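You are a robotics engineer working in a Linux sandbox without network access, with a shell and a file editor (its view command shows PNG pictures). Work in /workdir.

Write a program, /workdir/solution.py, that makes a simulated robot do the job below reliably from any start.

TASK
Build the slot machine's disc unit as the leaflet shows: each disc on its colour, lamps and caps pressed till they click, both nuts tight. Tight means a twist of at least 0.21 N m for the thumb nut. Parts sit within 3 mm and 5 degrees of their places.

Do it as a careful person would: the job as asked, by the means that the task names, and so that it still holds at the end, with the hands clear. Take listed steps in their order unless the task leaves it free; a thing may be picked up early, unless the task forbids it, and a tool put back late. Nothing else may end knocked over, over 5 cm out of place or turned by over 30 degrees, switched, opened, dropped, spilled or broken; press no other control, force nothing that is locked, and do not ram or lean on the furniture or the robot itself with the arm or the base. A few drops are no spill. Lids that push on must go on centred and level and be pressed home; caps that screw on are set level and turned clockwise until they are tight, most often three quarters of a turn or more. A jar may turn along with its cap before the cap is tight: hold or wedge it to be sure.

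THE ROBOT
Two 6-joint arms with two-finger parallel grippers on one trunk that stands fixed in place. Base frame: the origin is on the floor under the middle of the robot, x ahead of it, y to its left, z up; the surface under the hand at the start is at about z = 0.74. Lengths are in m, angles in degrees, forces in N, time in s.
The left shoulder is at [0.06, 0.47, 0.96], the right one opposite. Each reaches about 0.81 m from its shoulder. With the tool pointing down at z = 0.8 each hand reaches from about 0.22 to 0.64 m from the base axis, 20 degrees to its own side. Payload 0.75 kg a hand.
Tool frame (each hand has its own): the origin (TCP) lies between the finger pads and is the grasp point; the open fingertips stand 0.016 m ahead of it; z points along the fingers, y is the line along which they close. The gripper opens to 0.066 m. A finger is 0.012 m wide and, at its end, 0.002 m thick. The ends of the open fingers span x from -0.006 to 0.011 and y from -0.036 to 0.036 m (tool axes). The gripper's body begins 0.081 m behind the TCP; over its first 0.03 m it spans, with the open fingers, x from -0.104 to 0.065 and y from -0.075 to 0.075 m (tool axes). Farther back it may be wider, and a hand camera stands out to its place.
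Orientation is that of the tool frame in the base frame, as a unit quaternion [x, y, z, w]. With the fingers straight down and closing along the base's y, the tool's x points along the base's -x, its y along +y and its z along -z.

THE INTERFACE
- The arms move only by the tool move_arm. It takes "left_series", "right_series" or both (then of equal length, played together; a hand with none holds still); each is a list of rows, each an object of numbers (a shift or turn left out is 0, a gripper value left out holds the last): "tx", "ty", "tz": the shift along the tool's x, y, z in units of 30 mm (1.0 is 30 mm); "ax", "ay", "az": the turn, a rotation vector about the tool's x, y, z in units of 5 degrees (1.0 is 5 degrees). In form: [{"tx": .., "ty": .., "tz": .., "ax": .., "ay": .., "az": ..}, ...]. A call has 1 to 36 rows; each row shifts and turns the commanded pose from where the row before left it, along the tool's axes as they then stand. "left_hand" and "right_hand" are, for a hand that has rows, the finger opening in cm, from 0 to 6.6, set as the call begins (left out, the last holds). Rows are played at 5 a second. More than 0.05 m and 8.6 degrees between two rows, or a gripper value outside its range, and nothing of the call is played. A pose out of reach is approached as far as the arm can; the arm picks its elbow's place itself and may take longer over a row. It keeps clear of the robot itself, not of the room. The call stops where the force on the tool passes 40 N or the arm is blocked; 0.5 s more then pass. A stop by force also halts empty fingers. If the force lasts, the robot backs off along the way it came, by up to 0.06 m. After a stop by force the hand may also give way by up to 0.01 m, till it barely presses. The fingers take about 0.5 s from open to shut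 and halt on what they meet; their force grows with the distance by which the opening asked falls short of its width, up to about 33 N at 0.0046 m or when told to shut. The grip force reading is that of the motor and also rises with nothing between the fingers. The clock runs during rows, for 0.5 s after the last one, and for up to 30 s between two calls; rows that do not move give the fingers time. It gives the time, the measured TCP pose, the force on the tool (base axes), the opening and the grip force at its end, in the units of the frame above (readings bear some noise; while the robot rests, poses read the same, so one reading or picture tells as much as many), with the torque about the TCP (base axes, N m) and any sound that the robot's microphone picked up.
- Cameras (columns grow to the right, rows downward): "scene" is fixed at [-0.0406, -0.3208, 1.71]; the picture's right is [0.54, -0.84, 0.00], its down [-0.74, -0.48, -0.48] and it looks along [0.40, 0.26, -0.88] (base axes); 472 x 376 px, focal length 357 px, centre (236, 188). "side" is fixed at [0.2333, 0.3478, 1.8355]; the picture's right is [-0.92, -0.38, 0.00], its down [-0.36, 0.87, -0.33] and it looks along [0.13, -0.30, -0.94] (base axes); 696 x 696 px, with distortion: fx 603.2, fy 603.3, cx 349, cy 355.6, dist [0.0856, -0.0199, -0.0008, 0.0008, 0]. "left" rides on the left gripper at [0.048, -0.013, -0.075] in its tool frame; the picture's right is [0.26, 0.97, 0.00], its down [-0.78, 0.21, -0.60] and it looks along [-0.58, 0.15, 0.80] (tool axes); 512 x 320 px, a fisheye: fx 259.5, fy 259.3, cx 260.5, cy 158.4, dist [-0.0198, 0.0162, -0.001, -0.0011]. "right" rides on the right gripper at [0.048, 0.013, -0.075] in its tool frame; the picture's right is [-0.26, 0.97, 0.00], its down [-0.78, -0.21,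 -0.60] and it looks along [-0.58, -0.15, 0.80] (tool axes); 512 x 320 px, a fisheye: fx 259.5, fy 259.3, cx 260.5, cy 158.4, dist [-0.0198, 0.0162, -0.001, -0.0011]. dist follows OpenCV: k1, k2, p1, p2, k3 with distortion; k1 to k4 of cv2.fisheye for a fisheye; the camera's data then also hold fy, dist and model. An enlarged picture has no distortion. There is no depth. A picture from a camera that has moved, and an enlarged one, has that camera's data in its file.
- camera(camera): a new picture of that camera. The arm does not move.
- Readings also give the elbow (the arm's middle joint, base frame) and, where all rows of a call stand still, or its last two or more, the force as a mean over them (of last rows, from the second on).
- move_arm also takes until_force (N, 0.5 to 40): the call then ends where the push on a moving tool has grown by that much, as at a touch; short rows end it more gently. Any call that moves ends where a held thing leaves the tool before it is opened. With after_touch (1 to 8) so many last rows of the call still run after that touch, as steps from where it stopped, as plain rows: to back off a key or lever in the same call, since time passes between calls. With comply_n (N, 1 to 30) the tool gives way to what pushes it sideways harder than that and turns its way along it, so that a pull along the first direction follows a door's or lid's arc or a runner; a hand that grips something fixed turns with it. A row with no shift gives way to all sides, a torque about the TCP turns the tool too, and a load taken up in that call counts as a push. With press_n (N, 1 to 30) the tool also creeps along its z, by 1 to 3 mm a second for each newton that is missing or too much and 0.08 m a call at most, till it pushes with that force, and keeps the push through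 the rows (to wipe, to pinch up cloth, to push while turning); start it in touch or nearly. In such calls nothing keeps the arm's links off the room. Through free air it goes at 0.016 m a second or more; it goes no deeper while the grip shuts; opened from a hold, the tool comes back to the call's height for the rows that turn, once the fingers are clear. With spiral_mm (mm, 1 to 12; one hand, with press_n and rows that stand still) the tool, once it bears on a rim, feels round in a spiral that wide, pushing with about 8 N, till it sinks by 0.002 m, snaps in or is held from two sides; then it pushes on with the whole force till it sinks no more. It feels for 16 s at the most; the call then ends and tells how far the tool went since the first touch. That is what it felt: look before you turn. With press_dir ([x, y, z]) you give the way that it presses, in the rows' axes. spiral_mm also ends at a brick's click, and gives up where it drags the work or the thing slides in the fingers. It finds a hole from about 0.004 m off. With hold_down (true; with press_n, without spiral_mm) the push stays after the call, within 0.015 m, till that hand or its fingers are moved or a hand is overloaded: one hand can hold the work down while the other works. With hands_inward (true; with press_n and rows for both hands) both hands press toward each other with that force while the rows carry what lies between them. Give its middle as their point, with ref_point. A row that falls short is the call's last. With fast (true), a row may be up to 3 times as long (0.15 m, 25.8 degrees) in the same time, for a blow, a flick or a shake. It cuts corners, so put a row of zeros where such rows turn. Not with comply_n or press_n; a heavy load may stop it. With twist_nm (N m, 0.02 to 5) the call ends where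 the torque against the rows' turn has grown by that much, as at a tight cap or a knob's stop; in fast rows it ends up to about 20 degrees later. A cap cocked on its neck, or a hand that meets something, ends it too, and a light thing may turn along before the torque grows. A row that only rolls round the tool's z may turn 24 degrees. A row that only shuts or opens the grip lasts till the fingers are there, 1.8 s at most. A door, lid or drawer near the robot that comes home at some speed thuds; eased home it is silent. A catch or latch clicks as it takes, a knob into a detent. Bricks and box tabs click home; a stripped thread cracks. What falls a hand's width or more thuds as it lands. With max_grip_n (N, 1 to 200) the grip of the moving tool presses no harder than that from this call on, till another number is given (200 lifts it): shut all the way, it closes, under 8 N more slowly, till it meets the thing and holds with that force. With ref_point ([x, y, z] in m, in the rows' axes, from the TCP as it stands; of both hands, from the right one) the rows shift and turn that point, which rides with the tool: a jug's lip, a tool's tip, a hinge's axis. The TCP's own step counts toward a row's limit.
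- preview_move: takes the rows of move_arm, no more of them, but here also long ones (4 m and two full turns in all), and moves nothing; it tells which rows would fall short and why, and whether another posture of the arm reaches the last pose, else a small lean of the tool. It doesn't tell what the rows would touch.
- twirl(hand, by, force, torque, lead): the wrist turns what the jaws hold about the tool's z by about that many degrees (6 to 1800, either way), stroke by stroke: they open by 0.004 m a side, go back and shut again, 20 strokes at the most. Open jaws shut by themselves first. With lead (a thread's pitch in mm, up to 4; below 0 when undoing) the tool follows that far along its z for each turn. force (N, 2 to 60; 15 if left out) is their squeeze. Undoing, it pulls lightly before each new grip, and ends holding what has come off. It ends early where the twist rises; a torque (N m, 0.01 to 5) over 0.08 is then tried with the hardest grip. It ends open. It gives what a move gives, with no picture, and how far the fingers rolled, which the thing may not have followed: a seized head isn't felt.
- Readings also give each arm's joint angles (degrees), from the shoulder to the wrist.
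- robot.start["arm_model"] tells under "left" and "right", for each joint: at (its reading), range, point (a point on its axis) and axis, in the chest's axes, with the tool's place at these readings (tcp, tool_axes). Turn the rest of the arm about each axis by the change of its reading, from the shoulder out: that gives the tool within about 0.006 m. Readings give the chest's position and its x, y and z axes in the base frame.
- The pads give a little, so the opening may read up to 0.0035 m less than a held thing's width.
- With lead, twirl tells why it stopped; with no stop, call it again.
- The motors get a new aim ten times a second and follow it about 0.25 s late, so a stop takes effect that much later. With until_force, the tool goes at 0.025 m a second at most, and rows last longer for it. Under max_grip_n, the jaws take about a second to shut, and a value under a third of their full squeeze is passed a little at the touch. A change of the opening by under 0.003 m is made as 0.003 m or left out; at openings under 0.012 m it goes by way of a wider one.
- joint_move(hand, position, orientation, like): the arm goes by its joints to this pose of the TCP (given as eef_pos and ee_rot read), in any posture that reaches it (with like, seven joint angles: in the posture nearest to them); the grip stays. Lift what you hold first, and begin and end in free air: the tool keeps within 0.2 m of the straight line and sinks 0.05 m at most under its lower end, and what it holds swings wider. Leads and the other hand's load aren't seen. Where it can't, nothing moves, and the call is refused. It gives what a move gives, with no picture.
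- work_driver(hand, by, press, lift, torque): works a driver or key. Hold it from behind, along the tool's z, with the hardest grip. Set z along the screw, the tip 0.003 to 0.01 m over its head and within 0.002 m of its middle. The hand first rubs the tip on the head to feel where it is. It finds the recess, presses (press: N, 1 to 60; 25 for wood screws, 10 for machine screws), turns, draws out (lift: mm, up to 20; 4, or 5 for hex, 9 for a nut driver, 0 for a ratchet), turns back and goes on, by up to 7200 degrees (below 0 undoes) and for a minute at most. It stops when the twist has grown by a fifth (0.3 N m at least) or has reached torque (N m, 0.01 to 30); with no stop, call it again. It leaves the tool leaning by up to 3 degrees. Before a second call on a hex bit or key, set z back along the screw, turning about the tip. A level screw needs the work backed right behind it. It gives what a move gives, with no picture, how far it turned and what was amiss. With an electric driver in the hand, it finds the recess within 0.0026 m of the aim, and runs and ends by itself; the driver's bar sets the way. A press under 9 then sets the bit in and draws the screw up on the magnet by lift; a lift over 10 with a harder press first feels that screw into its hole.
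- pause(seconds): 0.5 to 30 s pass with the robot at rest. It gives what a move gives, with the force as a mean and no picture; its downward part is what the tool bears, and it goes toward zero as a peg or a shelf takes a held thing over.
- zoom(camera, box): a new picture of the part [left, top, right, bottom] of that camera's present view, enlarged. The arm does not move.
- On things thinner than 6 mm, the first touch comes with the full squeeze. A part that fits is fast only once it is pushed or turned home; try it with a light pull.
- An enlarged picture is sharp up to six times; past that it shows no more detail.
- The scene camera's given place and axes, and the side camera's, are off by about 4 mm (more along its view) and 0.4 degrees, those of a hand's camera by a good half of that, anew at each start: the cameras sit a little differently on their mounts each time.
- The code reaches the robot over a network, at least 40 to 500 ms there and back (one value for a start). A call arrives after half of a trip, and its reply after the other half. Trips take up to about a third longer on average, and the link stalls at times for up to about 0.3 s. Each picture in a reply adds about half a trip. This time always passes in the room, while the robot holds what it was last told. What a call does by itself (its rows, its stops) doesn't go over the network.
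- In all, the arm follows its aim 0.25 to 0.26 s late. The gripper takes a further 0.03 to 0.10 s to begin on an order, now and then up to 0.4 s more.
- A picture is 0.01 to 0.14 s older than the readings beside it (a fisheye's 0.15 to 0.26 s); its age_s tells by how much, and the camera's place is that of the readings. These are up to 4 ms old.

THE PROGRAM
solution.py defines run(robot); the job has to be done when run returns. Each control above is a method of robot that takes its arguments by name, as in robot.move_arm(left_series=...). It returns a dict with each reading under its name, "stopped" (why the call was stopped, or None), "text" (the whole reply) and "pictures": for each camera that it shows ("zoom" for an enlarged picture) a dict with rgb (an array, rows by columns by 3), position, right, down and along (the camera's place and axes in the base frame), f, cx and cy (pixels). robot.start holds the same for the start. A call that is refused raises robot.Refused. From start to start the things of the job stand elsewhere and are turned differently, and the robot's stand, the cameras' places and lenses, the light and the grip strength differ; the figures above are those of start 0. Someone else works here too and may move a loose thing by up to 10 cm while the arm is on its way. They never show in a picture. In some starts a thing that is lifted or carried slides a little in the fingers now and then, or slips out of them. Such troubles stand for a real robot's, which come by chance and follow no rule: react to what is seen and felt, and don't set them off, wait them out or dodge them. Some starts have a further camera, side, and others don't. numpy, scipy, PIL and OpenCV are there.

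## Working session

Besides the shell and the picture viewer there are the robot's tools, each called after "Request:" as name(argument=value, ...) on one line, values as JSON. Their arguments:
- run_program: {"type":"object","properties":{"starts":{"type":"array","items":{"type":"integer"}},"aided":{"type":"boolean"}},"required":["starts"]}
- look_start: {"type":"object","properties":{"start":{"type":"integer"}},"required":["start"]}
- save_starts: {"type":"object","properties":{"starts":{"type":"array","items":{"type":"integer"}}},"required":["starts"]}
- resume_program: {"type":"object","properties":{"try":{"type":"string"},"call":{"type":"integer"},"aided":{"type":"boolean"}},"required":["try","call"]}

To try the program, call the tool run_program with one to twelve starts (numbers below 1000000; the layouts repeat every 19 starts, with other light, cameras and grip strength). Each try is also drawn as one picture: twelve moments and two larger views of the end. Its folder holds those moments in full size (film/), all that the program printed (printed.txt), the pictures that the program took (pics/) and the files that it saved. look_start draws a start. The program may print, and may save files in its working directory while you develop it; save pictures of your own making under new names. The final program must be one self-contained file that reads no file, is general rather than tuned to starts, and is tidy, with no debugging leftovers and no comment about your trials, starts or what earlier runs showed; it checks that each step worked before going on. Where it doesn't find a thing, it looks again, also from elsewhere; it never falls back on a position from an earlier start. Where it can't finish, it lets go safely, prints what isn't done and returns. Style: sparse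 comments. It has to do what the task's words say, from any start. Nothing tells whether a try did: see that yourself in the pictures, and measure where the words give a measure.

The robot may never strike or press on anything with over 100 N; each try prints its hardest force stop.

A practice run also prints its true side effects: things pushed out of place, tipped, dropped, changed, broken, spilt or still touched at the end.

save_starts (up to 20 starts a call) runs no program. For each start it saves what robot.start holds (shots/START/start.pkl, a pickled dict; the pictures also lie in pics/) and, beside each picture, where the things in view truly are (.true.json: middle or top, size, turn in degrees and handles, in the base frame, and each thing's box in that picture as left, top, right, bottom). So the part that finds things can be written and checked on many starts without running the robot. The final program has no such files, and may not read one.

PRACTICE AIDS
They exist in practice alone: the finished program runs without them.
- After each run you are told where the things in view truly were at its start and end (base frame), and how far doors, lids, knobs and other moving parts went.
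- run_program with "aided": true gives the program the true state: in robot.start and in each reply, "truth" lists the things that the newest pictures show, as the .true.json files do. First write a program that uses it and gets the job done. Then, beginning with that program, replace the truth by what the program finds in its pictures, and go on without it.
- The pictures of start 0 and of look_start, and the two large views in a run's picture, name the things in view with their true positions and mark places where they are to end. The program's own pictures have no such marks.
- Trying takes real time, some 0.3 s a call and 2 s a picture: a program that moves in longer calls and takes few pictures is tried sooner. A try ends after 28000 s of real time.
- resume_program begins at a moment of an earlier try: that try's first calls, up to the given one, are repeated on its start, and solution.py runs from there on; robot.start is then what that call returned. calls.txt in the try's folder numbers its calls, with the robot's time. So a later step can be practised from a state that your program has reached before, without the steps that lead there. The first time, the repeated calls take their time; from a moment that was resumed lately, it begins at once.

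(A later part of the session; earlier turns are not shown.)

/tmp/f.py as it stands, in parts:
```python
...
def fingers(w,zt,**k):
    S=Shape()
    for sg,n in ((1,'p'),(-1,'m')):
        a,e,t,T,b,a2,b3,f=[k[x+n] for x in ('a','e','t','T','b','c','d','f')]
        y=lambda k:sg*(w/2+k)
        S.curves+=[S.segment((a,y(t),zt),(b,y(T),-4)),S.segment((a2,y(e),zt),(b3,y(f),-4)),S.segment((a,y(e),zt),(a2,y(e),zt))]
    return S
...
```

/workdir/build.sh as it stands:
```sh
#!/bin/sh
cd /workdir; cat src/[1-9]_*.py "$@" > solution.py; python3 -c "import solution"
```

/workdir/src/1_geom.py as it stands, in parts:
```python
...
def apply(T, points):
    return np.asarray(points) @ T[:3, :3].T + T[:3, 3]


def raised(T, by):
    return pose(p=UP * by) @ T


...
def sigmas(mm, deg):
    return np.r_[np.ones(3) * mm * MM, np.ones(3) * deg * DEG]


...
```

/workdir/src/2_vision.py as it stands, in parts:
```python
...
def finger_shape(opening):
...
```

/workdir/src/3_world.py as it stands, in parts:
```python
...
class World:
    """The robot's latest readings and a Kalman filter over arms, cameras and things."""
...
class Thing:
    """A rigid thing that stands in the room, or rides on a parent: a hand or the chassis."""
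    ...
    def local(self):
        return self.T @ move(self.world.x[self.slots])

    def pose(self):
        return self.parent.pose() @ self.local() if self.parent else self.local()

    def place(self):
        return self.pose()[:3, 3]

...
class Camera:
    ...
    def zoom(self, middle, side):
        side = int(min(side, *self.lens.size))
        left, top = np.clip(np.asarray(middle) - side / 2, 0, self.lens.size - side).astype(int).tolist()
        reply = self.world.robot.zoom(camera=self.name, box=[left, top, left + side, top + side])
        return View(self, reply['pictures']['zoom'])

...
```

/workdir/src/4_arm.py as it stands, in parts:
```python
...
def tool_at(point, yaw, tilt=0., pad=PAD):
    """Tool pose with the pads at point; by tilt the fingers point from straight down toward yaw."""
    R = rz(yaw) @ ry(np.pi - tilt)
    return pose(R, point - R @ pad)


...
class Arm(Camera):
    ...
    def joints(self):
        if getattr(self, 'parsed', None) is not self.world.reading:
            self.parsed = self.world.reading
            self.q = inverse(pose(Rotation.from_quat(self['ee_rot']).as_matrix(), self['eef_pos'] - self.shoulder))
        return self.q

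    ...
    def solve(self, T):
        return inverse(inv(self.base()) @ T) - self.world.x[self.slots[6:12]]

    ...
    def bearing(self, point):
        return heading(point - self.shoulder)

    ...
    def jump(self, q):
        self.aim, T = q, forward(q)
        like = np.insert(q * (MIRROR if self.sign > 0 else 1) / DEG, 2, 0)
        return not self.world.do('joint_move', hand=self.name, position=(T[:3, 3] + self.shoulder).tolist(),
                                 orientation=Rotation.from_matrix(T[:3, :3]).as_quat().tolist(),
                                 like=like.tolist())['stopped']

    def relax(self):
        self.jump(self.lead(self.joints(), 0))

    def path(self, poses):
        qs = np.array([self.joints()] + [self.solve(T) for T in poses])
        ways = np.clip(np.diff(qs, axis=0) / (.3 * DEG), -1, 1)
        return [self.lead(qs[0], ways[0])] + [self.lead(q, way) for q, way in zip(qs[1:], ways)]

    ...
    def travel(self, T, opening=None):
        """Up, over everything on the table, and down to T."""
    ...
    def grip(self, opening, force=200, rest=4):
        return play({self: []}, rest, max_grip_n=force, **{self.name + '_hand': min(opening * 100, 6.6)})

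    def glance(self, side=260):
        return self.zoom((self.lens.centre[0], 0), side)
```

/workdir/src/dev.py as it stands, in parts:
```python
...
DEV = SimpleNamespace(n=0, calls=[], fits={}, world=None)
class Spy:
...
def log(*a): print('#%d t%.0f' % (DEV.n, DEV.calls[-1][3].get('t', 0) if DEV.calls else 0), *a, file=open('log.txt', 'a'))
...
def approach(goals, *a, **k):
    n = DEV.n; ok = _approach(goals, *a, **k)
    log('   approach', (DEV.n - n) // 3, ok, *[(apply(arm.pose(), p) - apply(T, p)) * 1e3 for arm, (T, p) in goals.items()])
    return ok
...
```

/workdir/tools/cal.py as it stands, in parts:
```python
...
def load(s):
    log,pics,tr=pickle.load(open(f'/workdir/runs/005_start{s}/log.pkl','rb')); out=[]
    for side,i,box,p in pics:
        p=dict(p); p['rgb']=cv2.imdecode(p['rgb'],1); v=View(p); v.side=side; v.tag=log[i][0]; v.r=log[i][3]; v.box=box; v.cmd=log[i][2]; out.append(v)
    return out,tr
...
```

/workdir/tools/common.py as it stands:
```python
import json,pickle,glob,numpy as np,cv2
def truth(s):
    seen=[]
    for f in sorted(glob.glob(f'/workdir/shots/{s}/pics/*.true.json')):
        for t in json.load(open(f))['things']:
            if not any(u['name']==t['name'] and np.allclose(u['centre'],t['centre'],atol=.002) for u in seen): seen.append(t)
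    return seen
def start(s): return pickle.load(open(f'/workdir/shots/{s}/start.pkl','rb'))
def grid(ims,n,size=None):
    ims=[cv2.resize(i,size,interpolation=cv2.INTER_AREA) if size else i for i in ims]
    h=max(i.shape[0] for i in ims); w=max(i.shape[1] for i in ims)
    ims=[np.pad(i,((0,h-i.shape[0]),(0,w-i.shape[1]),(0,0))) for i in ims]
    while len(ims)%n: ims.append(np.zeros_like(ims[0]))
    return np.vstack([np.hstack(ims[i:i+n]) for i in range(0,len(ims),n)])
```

```bash
cd /workdir && cat > solution.py <<'EOF'
import numpy as np
def run(robot):
    def show(tag, r):
        tr = robot.zoom(camera='right', box=[130,0,390,260])['truth']
        nut = [t for t in tr if t['name']=='thumb nut' and t['centre'][2]>.8]
        odd = {a: b for a, b in r.items() if b and a not in ('text', 't', 'pictures', 'truth', 'taken') and not a.startswith(('left_', 'right_', 'chest')) and 'joints allow' not in a}
        print(tag, r['t'], r['right_joint angles'][6], r['right_eef_pos'], r['right_force'], r['right_moment'], r['right_grip_width'], [(t['centre'][:2], t['yaw']) for t in nut], odd, file=open('log.txt','a'))
    r = robot.twirl(hand='right', by=180, force=15, torque=.21, lead=1.25); show('twirl .21', r); print(r['text'][-700:])
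    r = robot.twirl(hand='right', by=60, force=15, torque=.26, lead=1.25); show('twirl .26', r)
    r = robot.twirl(hand='right', by=60, force=40, torque=.35, lead=1.25); show('twirl .35', r)
    r = robot.move_arm(right_series=[{'tx': -3.5/30, 'tz': 1.5/30}]+[{}]*2, right_hand=3.8); show('shift', r)
    robot.move_arm(right_series=[{}]*6, right_hand=0, max_grip_n=8)
    r = robot.move_arm(right_series=[{}]*3, right_hand=0, max_grip_n=200); show('regrip', r)
    for i in range(7):
        r = robot.move_arm(right_series=[{'az':1}]+[{}]*1, ref_point=[.0035,0,0]); show(i, r)
EOF
```

```text
(no output)
```

Request:
resume_program(try="011_start9", call=297, aided=true)

```text
start 9: the program ran to its end; ended at 723 s after 25 calls; force stops 0; side effects: reel bar is still touched; picture: runs/013_start9/film.png
truly, at the start (base frame, m): disc chassis middle [0.474, 0.023, 0.781], turned -98.0 degrees; fruit disc middle [0.3, 0.458, 0.755], turned 107.0 degrees; fruit disc middle [0.374, 0.312, 0.755], turned 93.0 degrees; fruit disc middle [0.615, 0.343, 0.755], turned -134.0 degrees; window bar middle [0.298, 0.037, 0.757], turned -96.0 degrees; spacer middle [0.441, -0.281, 0.758], turned -93.0 degrees; spacer middle [0.435, -0.384, 0.758], turned -93.0 degrees; lamp middle [0.541, -0.286, 0.753], turned -93.0 degrees; hub cap middle [0.491, -0.283, 0.752], turned -93.0 degrees; lamp middle [0.538, -0.338, 0.753], turned -93.0 degrees; hub cap middle [0.488, -0.335, 0.752], turned -93.0 degrees; lamp middle [0.535, -0.39, 0.753], turned -93.0 degrees; hub cap middle [0.485, -0.387, 0.752], turned -93.0 degrees; thumb nut middle [0.391, -0.278, 0.751], turned -93.0 degrees; thumb nut middle [0.385, -0.381, 0.751], turned -93.0 degrees; wooden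 rest middle [0.298, 0.037, 0.747], turned -96.0 degrees
truly, at the end (base frame, m): disc chassis middle [0.474, 0.023, 0.781], turned -98.0 degrees; fruit disc middle [0.3, 0.458, 0.755], turned 107.0 degrees; fruit disc middle [0.374, 0.312, 0.755], turned 93.0 degrees; fruit disc middle [0.615, 0.343, 0.755], turned -134.0 degrees; window bar middle [0.444, 0.028, 0.804], turned -98.0 degrees; spacer middle [0.419, -0.156, 0.787], turned -84.0 degrees; lamp middle [0.541, -0.286, 0.753], turned -93.0 degrees; hub cap middle [0.491, -0.283, 0.752], turned -93.0 degrees; lamp middle [0.538, -0.338, 0.753], turned -93.0 degrees; hub cap middle [0.488, -0.335, 0.752], turned -93.0 degrees; lamp middle [0.535, -0.39, 0.753], turned -93.0 degrees; hub cap middle [0.485, -0.387, 0.752], turned -93.0 degrees; thumb nut middle [0.419, -0.156, 0.814], turned -101.0 degrees; thumb nut middle [0.385, -0.381, 0.751], turned -93.0 degrees; parts tray middle [0.463, -0.334, 0.746], turned -93.0 degrees; wooden rest middle [0.298, 0.037, 0.747], turned -96.0 degrees
_moment: [0.05, -0.03, -0.08]
left_grip_width: 0.0484
left_grasp_force: 0.0
left_joint angles: [8.6, -14.3, 0.0, 114.4, 4.0, 78.9, -1.0]
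left_elbow: [0.044, 0.4719, 1.2651]
right_eef_pos: [0.4192, -0.1488, 0.8064]
right_ee_rot: [0.722, 0.691, -0.011, -0.012]
right_force: [1.5, 2.5, -0.2]
right_mean force: [2.06, 2.36, 0.27]
right_moment: [-0.02, 0.06, -0.09]
right_grip_width: 0.066
right_grasp_force: 0.0
right_joint angles: [41.2, 37.6, 0.0, 83.7, 1.6, 60.2, 132.9]
right_elbow: [0.233, -0.318, 1.1619]
chest position: [0.0002, -0.0, 0.96]
chest axes: [[1.0, 0.0, 0.0], [0.0, 1.0, 0.0], [0.0, 0.0, 1.0]]
fingers rolled: 61.0
strokes: 4
stopped: the twist at the wrist rose to the torque asked for
```

```bash
cd /workdir && cat runs/013_start9/log.txt
```

```text
twirl .21 565.9 132.9 [0.4192, -0.1488, 0.8064] [1.5, 2.5, -0.2] [-0.02, 0.06, -0.09] 0.066 [([0.419, -0.156], -103.0)] {'stopped': 'the twist at the wrist rose to the torque asked for', 'fingers rolled': 61.0, 'strokes': 4}
twirl .26 629.3 144.7 [0.4203, -0.1443, 0.7951] [0.0, 0.0, 0.8] [-0.06, 0.04, -0.11] 0.0658 [([0.419, -0.156], -102.0)] {'stopped': 'the twist at the wrist rose to the torque asked for', 'strokes': 2}
twirl .35 702.3 167.0 [0.421, -0.1434, 0.7992] [-1.7, -0.9, 0.7] [0.05, -0.03, 0.09] 0.066 [([0.418, -0.156], -101.0)] {'fingers rolled': 2.0, 'strokes': 3}
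shift 704.5 166.6 [0.4195, -0.1419, 0.7993] [3.8, 4.3, 7.3] [0.0, 0.13, 0.46] 0.045 [([0.419, -0.156], -101.0)] {}
regrip 708.9 166.4 [0.4195, -0.1419, 0.7993] [3.8, 4.8, 4.3] [0.06, 0.11, 0.57] 0.0447 [([0.419, -0.156], -101.0)] {}
0 710.8 168.0 [0.4192, -0.1415, 0.7991] [7.5, 4.7, 5.1] [0.19, 0.15, 2.12] 0.0452 [([0.419, -0.156], -101.0)] {}
1 713.2 170.9 [0.419, -0.1425, 0.7993] [3.1, 0.3, 5.1] [0.19, 0.02, 2.45] 0.0473 [([0.419, -0.156], -101.0)] {}
2 715.0 170.9 [0.4191, -0.1426, 0.7993] [4.4, 2.0, 6.0] [-0.16, -0.07, 2.36] 0.0476 [([0.419, -0.156], -101.0)] {'right hand out of reach, approached as far as the arm can': 'row 1 (row 1: joint 6 at its end (1 is at the shoulder); short by 0.002 m and 4.0 degrees)'}
3 716.7 171.1 [0.4191, -0.1429, 0.7992] [4.2, 2.3, 7.3] [-0.1, -0.03, 2.44] 0.0481 [([0.419, -0.156], -101.0)] {'right hand out of reach, approached as far as the arm can': 'row 1 (row 1: joint 6 at its end (1 is at the shoulder); short by 0.001 m and 4.0 degrees)'}
4 718.5 171.3 [0.4189, -0.1432, 0.7989] [5.4, 2.9, 7.0] [-0.17, -0.02, 2.37] 0.0484 [([0.419, -0.156], -101.0)] {'right hand out of reach, approached as far as the arm can': 'row 1 (row 1: joint 6 at its end (1 is at the shoulder); short by 0.002 m and 4.0 degrees)'}
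5 720.2 171.3 [0.4189, -0.1436, 0.7987] [5.7, 3.7, 7.1] [-0.44, -0.16, 2.26] 0.0491 [([0.419, -0.156], -101.0)] {'right hand out of reach, approached as far as the arm can': 'row 1 (row 1: joint 6 at its end (1 is at the shoulder); short by 0.001 m and 4.0 degrees)'}
6 722.0 171.3 [0.4188, -0.1437, 0.7986] [5.5, 2.8, 5.5] [-0.47, -0.16, 2.3] 0.0494 [([0.419, -0.156], -101.0)] {'right hand out of reach, approached as far as the arm can': 'row 1 (row 1: joint 6 at its end (1 is at the shoulder); short by 0.002 m and 4.0 degrees)'}
```

```bash
cd /workdir && cat > solution.py <<'EOF'
import numpy as np
def run(robot):
    def show(tag, r):
        tr = robot.zoom(camera='right', box=[130,0,390,260])['truth']
        nut = [t for t in tr if t['name']=='thumb nut' and t['centre'][2]>.8]
        odd = {a: b for a, b in r.items() if b and a not in ('text', 't', 'pictures', 'truth', 'taken') and not a.startswith(('left_', 'right_', 'chest')) and 'joints allow' not in a}
        print(tag, r['right_joint angles'][6], r['right_eef_pos'], r['right_force'], r['right_moment'][2], r['right_grip_width'], r['right_grasp_force'], [(t['centre'][:2], t['yaw']) for t in nut], odd, file=open('log.txt','a'))
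    robot.move_arm(right_series=[{}]*3, right_hand=3.8)
    r = robot.move_arm(right_series=[{'az':-3}]*12+[{}]); show('back', r)
    for dx, dz, ref in ((3.5, 0, 3.5), (0, 2, 3.5), (0, -5, 3.5)):
        r = robot.move_arm(right_series=[{}]*3+[{'tx': -dx/30, 'tz': dz/30}]+[{}]*2, right_hand=3.8); show('shift', r)
        robot.move_arm(right_series=[{}]*6, right_hand=0, max_grip_n=8)
        r = robot.move_arm(right_series=[{}]*3, right_hand=0, max_grip_n=200); show('regrip', r)
        for i in range(9 if dx else 4):
            r = robot.move_arm(right_series=[{'az':1}], ref_point=[ref/1e3,0,0]); show(i, r)
EOF
```

```text
(no output)
```

Request:
resume_program(try="011_start9", call=297, aided=true)

```text
start 9: the program ran to its end; ended at 557 s after 52 calls; force stops 0; side effects: reel bar is still touched; reel nut0 is still touched; picture: runs/014_start9/film.png
truly, at the start (base frame, m): disc chassis middle [0.474, 0.023, 0.781], turned -98.0 degrees; fruit disc middle [0.3, 0.458, 0.755], turned 107.0 degrees; fruit disc middle [0.374, 0.312, 0.755], turned 93.0 degrees; fruit disc middle [0.615, 0.343, 0.755], turned -134.0 degrees; window bar middle [0.298, 0.037, 0.757], turned -96.0 degrees; spacer middle [0.441, -0.281, 0.758], turned -93.0 degrees; spacer middle [0.435, -0.384, 0.758], turned -93.0 degrees; lamp middle [0.541, -0.286, 0.753], turned -93.0 degrees; hub cap middle [0.491, -0.283, 0.752], turned -93.0 degrees; lamp middle [0.538, -0.338, 0.753], turned -93.0 degrees; hub cap middle [0.488, -0.335, 0.752], turned -93.0 degrees; lamp middle [0.535, -0.39, 0.753], turned -93.0 degrees; hub cap middle [0.485, -0.387, 0.752], turned -93.0 degrees; thumb nut middle [0.391, -0.278, 0.751], turned -93.0 degrees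; thumb nut middle [0.385, -0.381, 0.751], turned -93.0 degrees; wooden rest middle [0.298, 0.037, 0.747], turned -96.0 degrees
truly, at the end (base frame, m): disc chassis middle [0.474, 0.023, 0.781], turned -98.0 degrees; fruit disc middle [0.3, 0.458, 0.755], turned 107.0 degrees; fruit disc middle [0.374, 0.312, 0.755], turned 93.0 degrees; fruit disc middle [0.615, 0.343, 0.755], turned -134.0 degrees; window bar middle [0.443, 0.028, 0.804], turned -98.0 degrees; spacer middle [0.419, -0.155, 0.787], turned -84.0 degrees; lamp middle [0.541, -0.286, 0.753], turned -93.0 degrees; hub cap middle [0.491, -0.283, 0.752], turned -93.0 degrees; lamp middle [0.538, -0.338, 0.753], turned -93.0 degrees; hub cap middle [0.488, -0.335, 0.752], turned -93.0 degrees; lamp middle [0.535, -0.39, 0.753], turned -93.0 degrees; hub cap middle [0.485, -0.387, 0.752], turned -93.0 degrees; thumb nut middle [0.418, -0.156, 0.814], turned -148.0 degrees; thumb nut middle [0.385, -0.381, 0.751], turned -93.0 degrees; parts tray middle [0.463, -0.334, 0.746], turned -93.0 degrees; wooden rest middle [0.298, 0.037, 0.747], turned -96.0 degrees
```

```bash
cd /workdir && cat runs/014_start9/log.txt; ls runs/014_start9/pics | head -40 | tr '\n' ' '
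```

```text
back -65.8 [0.4191, -0.1554, 0.822] [1.6, -0.9, 0.9] -0.08 0.0387 1.1 [([0.418, -0.156], -80.0)] {}
shift -65.8 [0.4191, -0.1553, 0.822] [2.4, -1.2, 0.2] 0.01 0.0385 0.5 [([0.418, -0.156], -80.0)] {}
regrip -65.9 [0.4184, -0.1543, 0.8224] [-0.7, -2.4, -0.3] -0.1 0.0265 21.8 [([0.418, -0.156], -80.0)] {}
0 -61.5 [0.4184, -0.1544, 0.8224] [-1.1, -2.2, 0.2] 0.17 0.0265 21.5 [([0.418, -0.156], -85.0)] {}
1 -56.6 [0.4183, -0.1544, 0.8223] [-3.7, -5.2, 1.3] 0.18 0.0265 22.1 [([0.418, -0.156], -90.0)] {}
2 -51.7 [0.4182, -0.1544, 0.8223] [-2.1, -3.3, 1.3] 0.21 0.0265 22.0 [([0.418, -0.156], -95.0)] {}
3 -46.7 [0.418, -0.1545, 0.8223] [-3.0, -4.9, 1.1] 0.29 0.0265 21.8 [([0.418, -0.156], -100.0)] {}
4 -41.8 [0.418, -0.1545, 0.8222] [-5.8, -6.5, 2.2] 0.16 0.0265 22.1 [([0.418, -0.156], -105.0)] {}
5 -36.6 [0.4179, -0.1545, 0.8222] [-5.5, -7.1, 2.0] 0.19 0.0265 22.1 [([0.418, -0.156], -110.0)] {}
6 -32.0 [0.4176, -0.1545, 0.8219] [-4.3, -5.5, 2.3] 0.16 0.0265 22.6 [([0.418, -0.156], -115.0)] {}
7 -27.0 [0.4175, -0.1545, 0.8219] [-5.0, -5.6, 2.6] 0.23 0.0265 22.3 [([0.418, -0.156], -120.0)] {}
8 -22.0 [0.4174, -0.1545, 0.8219] [-6.8, -7.7, 4.5] 0.21 0.0265 21.7 [([0.418, -0.156], -125.0)] {}
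shift -21.1 [0.4165, -0.153, 0.8221] [-8.6, -7.8, 5.1] 0.02 0.0382 0.1 [([0.418, -0.156], -124.0)] {}
regrip -20.9 [0.4182, -0.1525, 0.8218] [-2.3, -3.1, 4.5] 0.01 0.0268 22.5 [([0.418, -0.156], -124.0)] {}
0 -16.9 [0.4183, -0.1525, 0.8218] [-1.8, -2.2, 3.0] 0.19 0.0268 22.3 [([0.418, -0.156], -128.0)] {}
1 -11.7 [0.4183, -0.1526, 0.8218] [-1.5, -2.9, 3.2] 0.19 0.0268 22.8 [([0.418, -0.156], -134.0)] {}
2 -6.8 [0.4184, -0.1526, 0.8217] [-1.2, -3.3, 3.6] 0.19 0.0268 22.8 [([0.418, -0.156], -138.0)] {}
3 -2.2 [0.4185, -0.1526, 0.8217] [-1.9, -2.9, 2.9] 0.22 0.0268 22.5 [([0.418, -0.156], -143.0)] {}
shift -1.6 [0.4167, -0.1514, 0.822] [-3.8, -3.0, -0.1] 0.04 0.0377 0.0 [([0.418, -0.156], -143.0)] {}
regrip -1.3 [0.4183, -0.1529, 0.822] [-4.3, -3.6, 0.3] 0.03 0.0268 22.3 [([0.418, -0.156], -143.0)] {}
0 2.7 [0.4183, -0.1528, 0.8221] [-0.5, -0.4, -0.6] 0.38 0.027 21.9 [([0.418, -0.156], -143.0)] {}
1 7.7 [0.4184, -0.1528, 0.8221] [-0.6, -1.6, -0.1] 0.31 0.0273 23.4 [([0.418, -0.156], -143.0)] {}
2 12.9 [0.4185, -0.1528, 0.8219] [-0.4, -1.6, -0.1] 0.25 0.027 23.2 [([0.418, -0.156], -143.0)] {}
3 17.6 [0.4185, -0.1529, 0.8219] [-1.0, -2.7, 0.1] 0.23 0.027 22.7 [([0.418, -0.156], -148.0)] {}
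343_zoom.json 343_zoom.png 346_zoom.json 346_zoom.png 348_zoom.json 348_zoom.png 351_zoom.json 351_zoom.png 353_zoom.json 353_zoom.png 355_zoom.json 355_zoom.png 357_zoom.json 357_zoom.png 359_zoom.json 359_zoom.png 361_zoom.json 361_zoom.png 363_zoom.json 363_zoom.png 366_zoom.json 366_zoom.png 368_zoom.json 368_zoom.png 370_zoom.json 370_zoom.png 372_zoom.json 372_zoom.png 375_zoom.json 375_zoom.png 377_zoom.json 377_zoom.png 379_zoom.json 379_zoom.png 381_zoom.json 381_zoom.png 383_zoom.json 383_zoom.png 385_zoom.json 385_zoom.png 
```

```bash
cd /workdir && sed -n '296,350p' runs/014_start9/calls.txt | awk '{printf "%s:%s ", $1, $4}'; cat > solution.py <<'EOF'
import numpy as np
def run(robot):
    def show(tag, r):
        z = robot.zoom(camera='right', box=[170,40,350,220]); tr = z['truth']
        nut = [t for t in tr if t['name']=='thumb nut' and t['centre'][2]>.8]
        if tag == 0: print(nut, [t for t in tr if t['name']=='window bar'])
        odd = {a: b for a, b in r.items() if b and a not in ('text', 't', 'pictures', 'truth', 'taken') and not a.startswith(('left_', 'right_', 'chest')) and 'joints allow' not in a}
        print(tag, r['right_joint angles'][6], r['right_eef_pos'], r['right_force'], r['right_moment'][2], r['right_grip_width'], r['right_grasp_force'], [(t['centre'][:2], t['yaw']) for t in nut], odd, file=open('log.txt','a'))
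    for i in range(30):
        r = robot.move_arm(right_series=[{'az':1}], ref_point=[.0015,0,0]); show(i, r)
EOF
```

```text
296:move_arm 297:zoom 298:move_arm 299:move_arm 300:zoom 301:move_arm 302:zoom 303:move_arm 304:move_arm 305:zoom 306:move_arm 307:zoom 308:move_arm 309:zoom 310:move_arm 311:zoom 312:move_arm 313:zoom 314:move_arm 315:zoom 316:move_arm 317:zoom 318:move_arm 319:zoom 320:move_arm 321:zoom 322:move_arm 323:zoom 324:move_arm 325:zoom 326:move_arm 327:move_arm 328:zoom 329:move_arm 330:zoom 331:move_arm 332:zoom 333:move_arm 334:zoom 335:move_arm 336:zoom 337:move_arm 338:zoom 339:move_arm 340:move_arm 341:zoom 342:move_arm 343:zoom 344:move_arm 345:zoom 346:move_arm 347:zoom 348:move_arm 349:zoom 
```

Request:
resume_program(try="014_start9", call=336, aided=true)

```text
start 9: the program ran to its end; ended at 595 s after 60 calls; force stops 0; side effects: reel bar is still touched; reel nut0 is still touched; picture: runs/015_start9/film.png
truly, at the start (base frame, m): disc chassis middle [0.474, 0.023, 0.781], turned -98.0 degrees; fruit disc middle [0.3, 0.458, 0.755], turned 107.0 degrees; fruit disc middle [0.374, 0.312, 0.755], turned 93.0 degrees; fruit disc middle [0.615, 0.343, 0.755], turned -134.0 degrees; window bar middle [0.298, 0.037, 0.757], turned -96.0 degrees; spacer middle [0.441, -0.281, 0.758], turned -93.0 degrees; spacer middle [0.435, -0.384, 0.758], turned -93.0 degrees; lamp middle [0.541, -0.286, 0.753], turned -93.0 degrees; hub cap middle [0.491, -0.283, 0.752], turned -93.0 degrees; lamp middle [0.538, -0.338, 0.753], turned -93.0 degrees; hub cap middle [0.488, -0.335, 0.752], turned -93.0 degrees; lamp middle [0.535, -0.39, 0.753], turned -93.0 degrees; hub cap middle [0.485, -0.387, 0.752],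 turned -93.0 degrees; thumb nut middle [0.391, -0.278, 0.751], turned -93.0 degrees; thumb nut middle [0.385, -0.381, 0.751], turned -93.0 degrees; wooden rest middle [0.298, 0.037, 0.747], turned -96.0 degrees
truly, at the end (base frame, m): disc chassis middle [0.474, 0.023, 0.781], turned -98.0 degrees; fruit disc middle [0.3, 0.458, 0.755], turned 107.0 degrees; fruit disc middle [0.374, 0.312, 0.755], turned 93.0 degrees; fruit disc middle [0.615, 0.343, 0.755], turned -134.0 degrees; window bar middle [0.443, 0.028, 0.804], turned -98.0 degrees; spacer middle [0.418, -0.156, 0.787], turned -85.0 degrees; lamp middle [0.541, -0.286, 0.753], turned -93.0 degrees; hub cap middle [0.491, -0.283, 0.752], turned -93.0 degrees; lamp middle [0.538, -0.338, 0.753], turned -93.0 degrees; hub cap middle [0.488, -0.335, 0.752], turned -93.0 degrees; lamp middle [0.535, -0.39, 0.753], turned -93.0 degrees; hub cap middle [0.485, -0.387, 0.752], turned -93.0 degrees; thumb nut middle [0.418, -0.156, 0.814], turned 117.0 degrees; thumb nut middle [0.385, -0.381, 0.751], turned -93.0 degrees; parts tray middle [0.463, -0.334, 0.746], turned -93.0 degrees; wooden rest middle [0.298, 0.037, 0.747], turned -96.0 degrees
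[{'name': 'thumb nut', 'centre': [0.418, -0.156, 0.814], 'size': [0.028, 0.028, 0.015], 'yaw': -148.0, 'tilt': 0, 'foot_top_z': [0.807, 0.822]}] [{'name': 'window bar', 'centre': [0.443, 0.028, 0.804], 'size': [0.4, 0.036, 0.006], 'yaw': -98.0, 'tilt': 0, 'foot_top_z': [0.801, 0.807]}]
```

```bash
cd /workdir && cat runs/015_start9/log.txt | sed 's/[][(),]//g'
```

```text
0 2.7 0.4186 -0.1526 0.8218 -2.7 -2.4 4.2 0.24 0.0268 22.4 0.418 -0.156 -148.0 {}
1 8.0 0.4186 -0.1526 0.8218 -2.0 -3.3 5.4 0.22 0.0268 22.8 0.418 -0.156 -153.0 {}
2 12.6 0.4187 -0.1527 0.8218 -0.9 -3.6 3.7 0.25 0.0268 22.9 0.418 -0.156 -158.0 {}
3 17.9 0.4187 -0.1527 0.8217 -2.9 -3.3 4.5 0.29 0.0268 21.9 0.418 -0.156 -164.0 {}
4 23.2 0.4188 -0.1528 0.8217 -2.6 -2.9 4.6 0.18 0.0268 22.1 0.418 -0.156 -169.0 {}
5 27.7 0.4188 -0.1529 0.8217 -3.1 -2.9 4.4 0.3 0.0268 22.4 0.418 -0.156 -173.0 {}
6 32.9 0.4188 -0.1529 0.8217 -2.5 -3.1 4.7 0.29 0.0268 22.3 0.418 -0.156 -179.0 {}
7 38.2 0.4189 -0.153 0.8217 -4.1 -3.9 4.6 0.32 0.0268 21.7 0.418 -0.156 176.0 {}
8 42.3 0.4189 -0.153 0.8217 -1.9 -3.5 6.7 0.42 0.0268 22.5 0.418 -0.156 172.0 {}
9 47.4 0.419 -0.1532 0.8217 -3.1 -3.9 5.5 0.41 0.0268 22.4 0.418 -0.156 167.0 {}
10 52.1 0.419 -0.1533 0.8217 -3.9 -3.8 6.4 0.41 0.0268 22.4 0.418 -0.156 162.0 {}
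11 57.3 0.419 -0.1533 0.8217 -3.6 -4.1 8.1 0.4 0.0268 22.3 0.418 -0.156 157.0 {}
12 62.4 0.419 -0.1534 0.8217 -4.8 -4.7 8.0 0.41 0.0268 21.8 0.418 -0.156 152.0 {}
13 67.2 0.419 -0.1534 0.8217 -3.0 -5.0 7.8 0.48 0.0268 22.7 0.418 -0.156 147.0 {}
14 72.3 0.419 -0.1534 0.8217 -3.7 -4.3 7.7 0.49 0.0268 22.1 0.419 -0.156 142.0 {}
15 77.1 0.419 -0.1535 0.8216 -0.2 -1.5 9.2 0.54 0.0268 22.3 0.419 -0.156 138.0 {}
16 82.4 0.4186 -0.1533 0.8216 -1.2 -1.6 9.3 0.47 0.0268 22.0 0.419 -0.156 134.0 {}
17 87.2 0.4178 -0.1529 0.8218 -2.8 -3.3 8.5 0.43 0.027 23.1 0.419 -0.156 133.0 {}
18 92.9 0.417 -0.152 0.8215 -2.9 -2.3 10.0 0.36 0.027 23.5 0.419 -0.156 133.0 {}
19 97.9 0.4165 -0.1506 0.8216 0.5 1.9 8.8 0.22 0.0265 22.2 0.419 -0.156 133.0 {}
20 102.8 0.4162 -0.1495 0.8216 2.0 1.8 7.9 0.23 0.0265 21.5 0.419 -0.156 133.0 {}
21 107.6 0.4157 -0.1489 0.8216 -2.1 0.4 6.3 0.4 0.0265 21.8 0.419 -0.156 132.0 {}
22 113.1 0.4155 -0.1475 0.8217 -0.5 2.1 3.0 0.17 0.0257 20.3 0.419 -0.156 132.0 {}
23 118.1 0.4158 -0.1463 0.8217 0.6 5.1 5.0 0.09 0.025 19.0 0.419 -0.156 132.0 {}
24 122.8 0.4161 -0.1452 0.8216 1.4 3.6 0.3 0.18 0.0242 21.0 0.419 -0.156 132.0 {}
25 127.6 0.4164 -0.1444 0.8217 3.4 6.2 2.5 0.22 0.0237 20.0 0.419 -0.156 132.0 {}
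26 132.2 0.4169 -0.1433 0.8218 5.7 7.5 1.5 0.47 0.0234 19.3 0.419 -0.156 130.0 {}
27 137.4 0.4171 -0.1431 0.8218 1.3 3.2 -0.5 0.42 0.0231 18.1 0.418 -0.156 127.0 {}
28 142.5 0.4178 -0.1431 0.8218 4.6 5.8 -0.9 0.39 0.0231 18.9 0.418 -0.156 122.0 {}
29 147.4 0.4186 -0.1433 0.8219 6.8 7.3 -0.1 0.41 0.0231 18.8 0.418 -0.156 118.0 {}
```

```bash
cd /workdir && ls runs/015_start9/pics/*.png | sed -n '1p;16p' ; python3 -c "
import sys,glob; sys.path.insert(0,'tools')
from common import *
f=sorted(glob.glob('runs/015_start9/pics/*.png'))
ims=[(255*(cv2.imread(f[n])/255.)**.6).astype(np.uint8) for n in (0,14)]
cv2.imwrite('/tmp/a.png',grid(ims,2))"
```

```text
runs/015_start9/pics/384_zoom.png
runs/015_start9/pics/415_zoom.png
```

View /tmp/a.png

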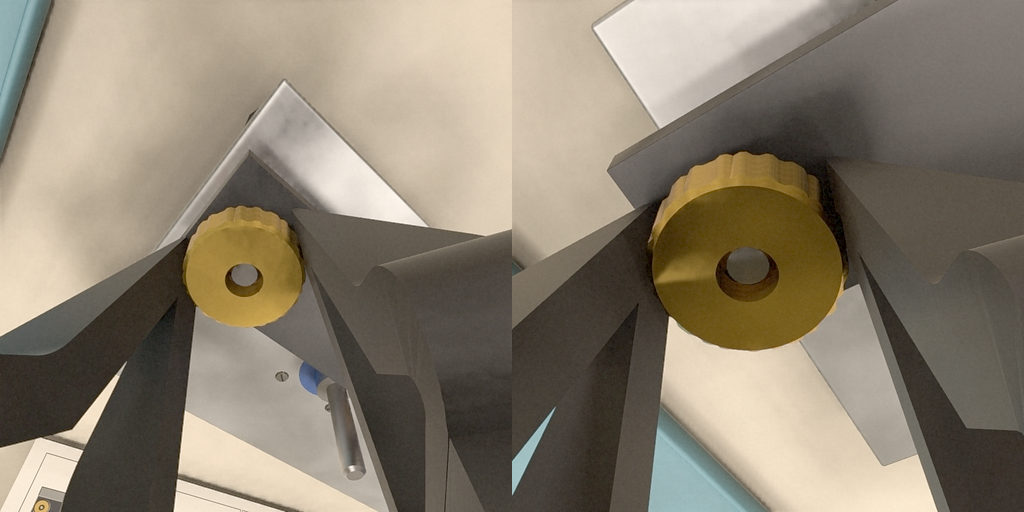

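```bash
cd /workdir && cat > tools/exp6.py <<'EOF'
def run(robot):
    try: exp(Spy(robot))
    finally: pickle.dump(DEV.calls, open('calls.pkl', 'wb'))
def exp(robot):
    w = World(robot); w.do('move_arm', right_series=[{'tz': -1}] * 2); a = Arm(w, 'right'); a.relax()
    ch = Thing(w, KINDS['chassis'], pose(rz(-98 * DEG), [.474, .023, PLATE_Z]), sigmas((3, 3, .3), (.1, .1, 1)))
    bar = Thing(w, KINDS['bar'], pose(p=np.array([0, PIN_Y, 28.9]) * MM), sigmas(.5, .1), ch)
    t = Thing(w, KINDS['nut'], pose(p=np.array([185, PIN_Y, 36]) * MM), sigmas(.5, .1), ch)
    w.things += [ch, bar, t]
    for o in (.03, .066):
        a.grip(o); a.fingers.kind.shape = finger_shape(a['grip_width']); w.see(a.zoom((256, 120), 200), a.fingers, blocked=False)
    for x, z, dy, tilt in ((.13, .92, 0, .15), (.11, .87, .7, .3)):
        p = apply(ch.pose(), (x, 0, 0)) - (.02, 0, 0); p[2] = z
        a.travel(tool_at(p, a.bearing(p), tilt) @ pose(rz(dy * a.sign))); v = a.glance(); w.see(v, ch); w.see(v, bar)
    tip = lambda: apply(inv(ch.pose()) @ a.pose(), (.0035, 0, .016)) / MM
    p = apply(ch.pose(), np.array([145, PIN_Y, 34.9 + 4.5 + 6]) * MM); G = tool_at(p, a.bearing(p))
    a.travel(raised(G, .02), opening=.014); approach({a: (G, PAD)}, .01, .001); v = a.glance(); w.see(v, bar); w.see(v, t); w.see(v, ch)
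    log('bar', bar.local()[:3, 3] / MM, 'nut', t.local()[:3, 3] / MM)
    q = a.aim.copy()
    for i in range(1, 13):
        a.jump(q + a.solve(raised(G, -i * MM)) - a.solve(G)); log('touch', i, tip(), a['force'])
    a.go(raised(G, .03), opening=.04)
    pad = PAD * (0, 1, 1)
    G = tool_at(t.place() + UP * .012, a.bearing(t.place()) + 160 * DEG, 0, pad)
    a.travel(raised(G, .02)); w.see(a.glance(), t)
    G = tool_at(t.place() + UP * .012, a.bearing(t.place()) + 160 * DEG, 0, pad)
    approach({a: (G, PAD)}, .012, .0005); a.grip(0, 8, 6); a.grip(0); log('gripped', tip())
    def show(tag):
        tr = robot.zoom(camera='right', box=[170,40,350,220])['truth']
        log(tag, '%.1f' % (a.joints()[5] / DEG), apply(inv(ch.pose()) @ a.pose(), (0, 0, .016)) / MM, a['force'], a['moment'][2], a['grip_width'], [u['yaw'] for u in tr if u['name']=='thumb nut' and u['centre'][2]>.8])
    show('start')
    w.do('move_arm', right_series=[{'az': 3, 'tz': 15 / 360 * 1.25 / 30}] * 14); show('run')
    for i in range(15):
        w.do('move_arm', right_series=[{'az': 1.6}]); show(i)
EOF
./build.sh src/dev.py tools/exp6.py; python3 - <<'EOF'
import pickle,glob,numpy as np
for f in sorted(glob.glob('/workdir/runs/0[01][09]_*/calls.pkl')):
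    c=pickle.load(open(f,'rb')); out=[]; n=0
    for (n0,_,_,r0),(n1,name,k,r) in zip(c,c[1:]):
        if name=='joint_move' and n1==n0+1:
            h=k['hand']; dq=np.abs(np.array(r[h+'_joint angles'])-r0[h+'_joint angles']).max(); dt=r['t']-r0['t']; n+=1
            if dt>1.9+dq/60: out.append((n1,round(dq),round(dt,1)))
    print(f,n,out)
EOF
```

```text
/workdir/runs/009_start1/calls.pkl 113 []
/workdir/runs/009_start2/calls.pkl 1 []
/workdir/runs/009_start3/calls.pkl 95 []
/workdir/runs/009_start4/calls.pkl 5 []
/workdir/runs/010_start12/calls.pkl 34 []
/workdir/runs/010_start17/calls.pkl 47 []
/workdir/runs/010_start4/calls.pkl 53 []
/workdir/runs/010_start9/calls.pkl 94 []
```

Request:
resume_program(try="010_start9", call=237, aided=true)

```text
start 9: the program ran to its end; ended at 514 s after 72 calls; force stops 0; side effects: reel nut0 is still touched; picture: runs/016_start9/film.png
truly, at the start (base frame, m): disc chassis middle [0.474, 0.023, 0.781], turned -98.0 degrees; fruit disc middle [0.3, 0.458, 0.755], turned 107.0 degrees; fruit disc middle [0.374, 0.312, 0.755], turned 93.0 degrees; fruit disc middle [0.615, 0.343, 0.755], turned -134.0 degrees; window bar middle [0.298, 0.037, 0.757], turned -96.0 degrees; spacer middle [0.441, -0.281, 0.758], turned -93.0 degrees; spacer middle [0.435, -0.384, 0.758], turned -93.0 degrees; lamp middle [0.541, -0.286, 0.753], turned -93.0 degrees; hub cap middle [0.491, -0.283, 0.752], turned -93.0 degrees; lamp middle [0.538, -0.338, 0.753], turned -93.0 degrees; hub cap middle [0.488, -0.335, 0.752], turned -93.0 degrees; lamp middle [0.535, -0.39, 0.753], turned -93.0 degrees; hub cap middle [0.485, -0.387, 0.752], turned -93.0 degrees; thumb nut middle [0.391, -0.278, 0.751], turned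 -93.0 degrees; thumb nut middle [0.385, -0.381, 0.751], turned -93.0 degrees; wooden rest middle [0.298, 0.037, 0.747], turned -96.0 degrees
truly, at the end (base frame, m): disc chassis middle [0.473, 0.023, 0.781], turned -98.0 degrees; fruit disc middle [0.3, 0.458, 0.755], turned 107.0 degrees; fruit disc middle [0.374, 0.312, 0.755], turned 93.0 degrees; fruit disc middle [0.615, 0.343, 0.755], turned -134.0 degrees; window bar middle [0.443, 0.027, 0.804], turned -98.0 degrees; spacer middle [0.469, 0.21, 0.787], turned 0.0 degrees; spacer middle [0.417, -0.156, 0.787], turned -85.0 degrees; lamp middle [0.541, -0.286, 0.753], turned -93.0 degrees; hub cap middle [0.491, -0.283, 0.752], turned -93.0 degrees; lamp middle [0.538, -0.338, 0.753], turned -93.0 degrees; hub cap middle [0.488, -0.335, 0.752], turned -93.0 degrees; lamp middle [0.535, -0.39, 0.753], turned -93.0 degrees; hub cap middle [0.485, -0.387, 0.752], turned -93.0 degrees; thumb nut middle [0.417, -0.156, 0.814], turned -108.0 degrees; thumb nut middle [0.385, -0.381, 0.751], turned -93.0 degrees; parts tray middle [0.463, -0.334, 0.746], turned -93.0 degrees
```

```bash
cd /workdir && cat runs/016_start9/log.txt | sed 's/[][(),]//g' | cut -c1-120
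```

```text
#5 t426    fit 5 fingers 0.95 n96 s1.5  2.7 -2.   0.8  0.1 -0.   0.2
#7 t429    fit 7 fingers 1.00 n84 s1.5  0.2 -0.1 -0.2 -0.   0.1 -0.1
#9 t436    fit 9 chassis 0.89 n320 s1.3 -5.   8.6  3.   0.8  1.  -2.9
#9 t436    fit 9 bar 0.99 n140 s0.9 -0.7 -0.2 -0.6  0.   0.  -0. 
#11 t440    fit 11 chassis 0.95 n494 s2.6  0.3 -0.2 -0.3 -0.1  0.2  0. 
#11 t440    fit 11 bar 0.98 n251 s0.7 -0.1  0.1 -0.4  0.  -0.1 -0. 
#15 t447    approach 1 True -0.5  0.5 -0.3
#16 t447    fit 16 bar 0.96 n51 s1.3  0.2 -0.5 -0.2 -0.   0.   0. 
#16 t447    fit 16 nut 0.92 n115 s0.9  0.5  0.  -0.3  0.   0.  -0. 
#16 t447    fit 16 chassis 0.96 n109 s1.4  0.2  0.3 -0.4  0.1 -0.1  0. 
#16 t447 bar  -0.4 -31.8  28.8 nut 185.3 -31.5  35.9
#17 t449 touch 1 144.6 -32.   39.7 0.8 0.8 2.5
#18 t450 touch 2 144.5 -32.   39.2 1.3 1.1 2.2
#19 t451 touch 3 144.4 -32.   37.7 0.9 1.5 1.6
#20 t452 touch 4 144.9 -32.2  36.4 0.9 1.4 1.6
#21 t453 touch 5 144.7 -32.   36.  2.  1.3 1.1
#22 t454 touch 6 144.8 -31.9  34.7  1.6 -0.9  1.9
#23 t456 touch 7 144.7 -31.8  34.7 0.7 1.3 3.3
#24 t457 touch 8 144.6 -31.8  34.7  0.7 -0.6  4.4
#25 t458 touch 9 144.5 -31.6  34.7 -0.5 -0.1  6.5
#26 t459 touch 10 145.7 -30.8  34.8 -0.9 -1.4  7.3
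#27 t460 touch 11 145.6 -30.7  34.8 0.9 0.3 9.9
#28 t461 touch 12 145.4 -30.7  34.8  0.7 -0.4 10.9
#31 t469    fit 31 nut 0.86 n81 s1.5 -0.4 -0.4 -0.2 -0.   0.  -0. 
#37 t477    approach 2 True  0.4 -0.3 -0.3
#39 t482 gripped 183.4 -28.8  42.3
#40 t482 start -156.5 185.1 -31.8  42.3 -1.1 -1.5  2.1 0.03 0.027 166.0
#42 t486 run 52.9 185.  -31.2  41.3 0.8 2.1 1.7 0.08 0.027 -44.0
#44 t488 0 60.5 185.1 -31.2  41.3 -2.1 -1.9  3.9 0.09 0.027 -51.0
#46 t490 1 68.8 185.1 -31.2  41.2  2.4 -0.6  4.8 0.12 0.027 -59.0
#48 t492 2 76.9 185.2 -31.2  41.2 -0.6 -2.6  4.3 0.09 0.027 -68.0
#50 t494 3 84.8 185.2 -31.2  41.2 2.3 1.5 4.1 0.14 0.027 -76.0
#52 t495 4 92.6 185.2 -31.2  41.1  2.5 -0.2  3.4 0.12 0.027 -83.0
#54 t497 5 100.5 185.3 -31.3  41.1 -1.  -1.9  3.  0.12 0.027 -91.0
#56 t499 6 108.7 185.3 -31.4  41.1 -0.7 -1.8  3.2 0.23 0.027 -100.0
#58 t500 7 116.2 185.2 -31.5  41.1  0.1 -0.9  2.3 0.33 0.0273 -104.0
#60 t502 8 124.7 185.2 -31.6  41.1  0.5 -1.2  1.3 0.22 0.027 -104.0
#62 t504 9 132.7 185.  -31.5  41.1  0.1 -2.2  2.1 0.24 0.0265 -104.0
#64 t506 10 139.9 184.7 -31.7  41.1  0.9 -0.1  1.2 0.4 0.0265 -106.0
#66 t508 11 148.2 182.7 -31.6  41.3 3.9 2.2 1.4 0.37 0.027 -107.0
#68 t509 12 156.0 181.2 -30.8  41.5 4.3 4.5 0.1 0.26 0.0263 -107.0
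#70 t511 13 164.0 180.  -31.1  41.5 4.8 4.2 0.5 0.36 0.026 -107.0
#72 t513 14 173.5 178.8 -29.6  41.5  6.2  5.1 -0.1 0.13 0.0247 -108.0
```

```bash
cd /workdir && python3 - <<'EOF'
import pickle
c=pickle.load(open('runs/016_start9/calls.pkl','rb'))
for n,name,k,r in c:
    if n in (22,25,28,39,41,53,57): print(n,name,r['right_eef_pos'],r['right_joint angles'])
EOF
sed -n 288,293p runs/016_start9/calls.txt
cat > solution.py <<'EOF'
import numpy as np
def run(robot):
    def show(tag, r):
        z = robot.zoom(camera='right', box=[170,40,350,220]); tr = z['truth']
        nut = [t for t in tr if t['name']=='thumb nut' and t['centre'][2]>.8]
        odd = {a: b for a, b in r.items() if b and a not in ('text', 't', 'pictures', 'truth', 'taken') and not a.startswith(('left_', 'right_', 'chest')) and 'joints allow' not in a}
        print(tag, r['right_joint angles'][6], r['right_eef_pos'], r['right_force'], r['right_moment'][2], r['right_grip_width'], r['right_grasp_force'], [(t['centre'][:2], t['yaw']) for t in nut], odd, file=open('log.txt','a'))
    r = robot.move_arm(right_series=[{'tz': 2/30}]*3); show('push', r)
    for i in range(12):
        r = robot.move_arm(right_series=[{'az':.6}]); show(i, r)
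EOF
```

```text
22 joint_move [0.4252, -0.111, 0.8217] [44.7, 39.8, 0.0, 76.1, -0.5, 62.9, 3.1]
25 joint_move [0.4255, -0.1107, 0.8217] [44.7, 39.8, 0.0, 76.1, -0.5, 62.8, 3.1]
28 joint_move [0.4263, -0.1117, 0.8218] [44.6, 39.8, 0.0, 76.1, -0.6, 62.7, 3.2]
39 move_arm [0.4175, -0.1534, 0.8297] [41.7, 33.0, 0.0, 87.1, -0.6, 58.6, -156.5]
41 move_arm [0.4181, -0.1534, 0.8287] [41.7, 33.0, 0.0, 87.1, -0.5, 58.4, 52.8]
53 move_arm [0.418, -0.1537, 0.8285] [41.6, 33.0, 0.0, 87.1, -0.4, 58.4, 100.4]
57 move_arm [0.4178, -0.1536, 0.8285] [41.7, 33.0, 0.0, 87.1, -0.5, 58.5, 116.3]
288 495.2 s move_arm
289 495.6 s zoom
290 496.9 s move_arm
291 497.3 s zoom
292 498.7 s move_arm
293 499.1 s zoom
```

Request:
resume_program(try="016_start9", call=291, aided=true)

```text
start 9: the program ran to its end; ended at 521 s after 26 calls; force stops 0; side effects: reel nut0 is still touched; picture: runs/017_start9/film.png
truly, at the start (base frame, m): disc chassis middle [0.474, 0.023, 0.781], turned -98.0 degrees; fruit disc middle [0.3, 0.458, 0.755], turned 107.0 degrees; fruit disc middle [0.374, 0.312, 0.755], turned 93.0 degrees; fruit disc middle [0.615, 0.343, 0.755], turned -134.0 degrees; window bar middle [0.298, 0.037, 0.757], turned -96.0 degrees; spacer middle [0.441, -0.281, 0.758], turned -93.0 degrees; spacer middle [0.435, -0.384, 0.758], turned -93.0 degrees; lamp middle [0.541, -0.286, 0.753], turned -93.0 degrees; hub cap middle [0.491, -0.283, 0.752], turned -93.0 degrees; lamp middle [0.538, -0.338, 0.753], turned -93.0 degrees; hub cap middle [0.488, -0.335, 0.752], turned -93.0 degrees; lamp middle [0.535, -0.39, 0.753], turned -93.0 degrees; hub cap middle [0.485, -0.387, 0.752], turned -93.0 degrees; thumb nut middle [0.391, -0.278, 0.751],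 turned -93.0 degrees; thumb nut middle [0.385, -0.381, 0.751], turned -93.0 degrees; wooden rest middle [0.298, 0.037, 0.747], turned -96.0 degrees
truly, at the end (base frame, m): disc chassis middle [0.474, 0.023, 0.781], turned -98.0 degrees; fruit disc middle [0.3, 0.458, 0.755], turned 107.0 degrees; fruit disc middle [0.374, 0.312, 0.755], turned 93.0 degrees; fruit disc middle [0.615, 0.343, 0.755], turned -134.0 degrees; window bar middle [0.444, 0.028, 0.804], turned -98.0 degrees; spacer middle [0.419, -0.156, 0.787], turned -85.0 degrees; lamp middle [0.541, -0.286, 0.753], turned -93.0 degrees; hub cap middle [0.491, -0.283, 0.752], turned -93.0 degrees; lamp middle [0.538, -0.338, 0.753], turned -93.0 degrees; hub cap middle [0.488, -0.335, 0.752], turned -93.0 degrees; lamp middle [0.535, -0.39, 0.753], turned -93.0 degrees; hub cap middle [0.485, -0.387, 0.752], turned -93.0 degrees; thumb nut middle [0.419, -0.156, 0.814], turned -103.0 degrees; thumb nut middle [0.385, -0.381, 0.751], turned -93.0 degrees; parts tray middle [0.463, -0.334, 0.746], turned -93.0 degrees; wooden rest middle [0.298, 0.037, 0.747], turned -96.0 degrees
```

```bash
cd /workdir && cat runs/017_start9/log.txt | sed 's/[][(),]//g'
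```

```text
push 100.5 0.4183 -0.1535 0.8286 -1.1 -2.2 11.1 0.12 0.027 21.8 0.419 -0.156 -91.0 {}
0 103.8 0.4183 -0.1535 0.8285 -2.3 -3.1 10.3 0.11 0.027 22.4 0.419 -0.156 -95.0 {}
1 106.6 0.4183 -0.1535 0.8286 -1.4 -2.8 10.5 0.21 0.027 21.8 0.419 -0.156 -97.0 {}
2 109.7 0.4182 -0.1535 0.8285 -1.6 -2.9 10.5 0.27 0.027 22.2 0.419 -0.156 -100.0 {}
3 112.4 0.4182 -0.1534 0.8283 0.4 -1.5 12.4 0.27 0.027 22.4 0.419 -0.156 -102.0 {}
4 115.3 0.4181 -0.1534 0.8278 0.0 -0.1 8.8 0.32 0.027 22.4 0.419 -0.156 -102.0 {}
5 118.2 0.4181 -0.1533 0.8275 1.0 0.1 8.5 0.27 0.027 22.3 0.419 -0.156 -102.0 {}
6 121.7 0.4178 -0.1531 0.8272 0.6 -1.0 9.2 0.21 0.027 22.0 0.419 -0.156 -102.0 {}
7 124.9 0.4177 -0.1528 0.827 0.2 -0.6 5.8 0.13 0.0268 21.3 0.419 -0.156 -102.0 {}
8 128.3 0.4178 -0.1524 0.8266 -3.1 -3.6 8.0 0.15 0.0265 20.9 0.419 -0.156 -102.0 {}
9 130.6 0.4178 -0.1524 0.8264 0.3 -1.2 6.3 0.31 0.0265 20.7 0.419 -0.156 -102.0 {}
10 133.7 0.4178 -0.1524 0.8262 0.1 -0.3 5.2 0.25 0.0265 21.3 0.419 -0.156 -103.0 {}
11 136.3 0.4177 -0.1522 0.8261 -2.3 -2.9 7.7 0.35 0.0265 21.4 0.419 -0.156 -103.0 {}
```

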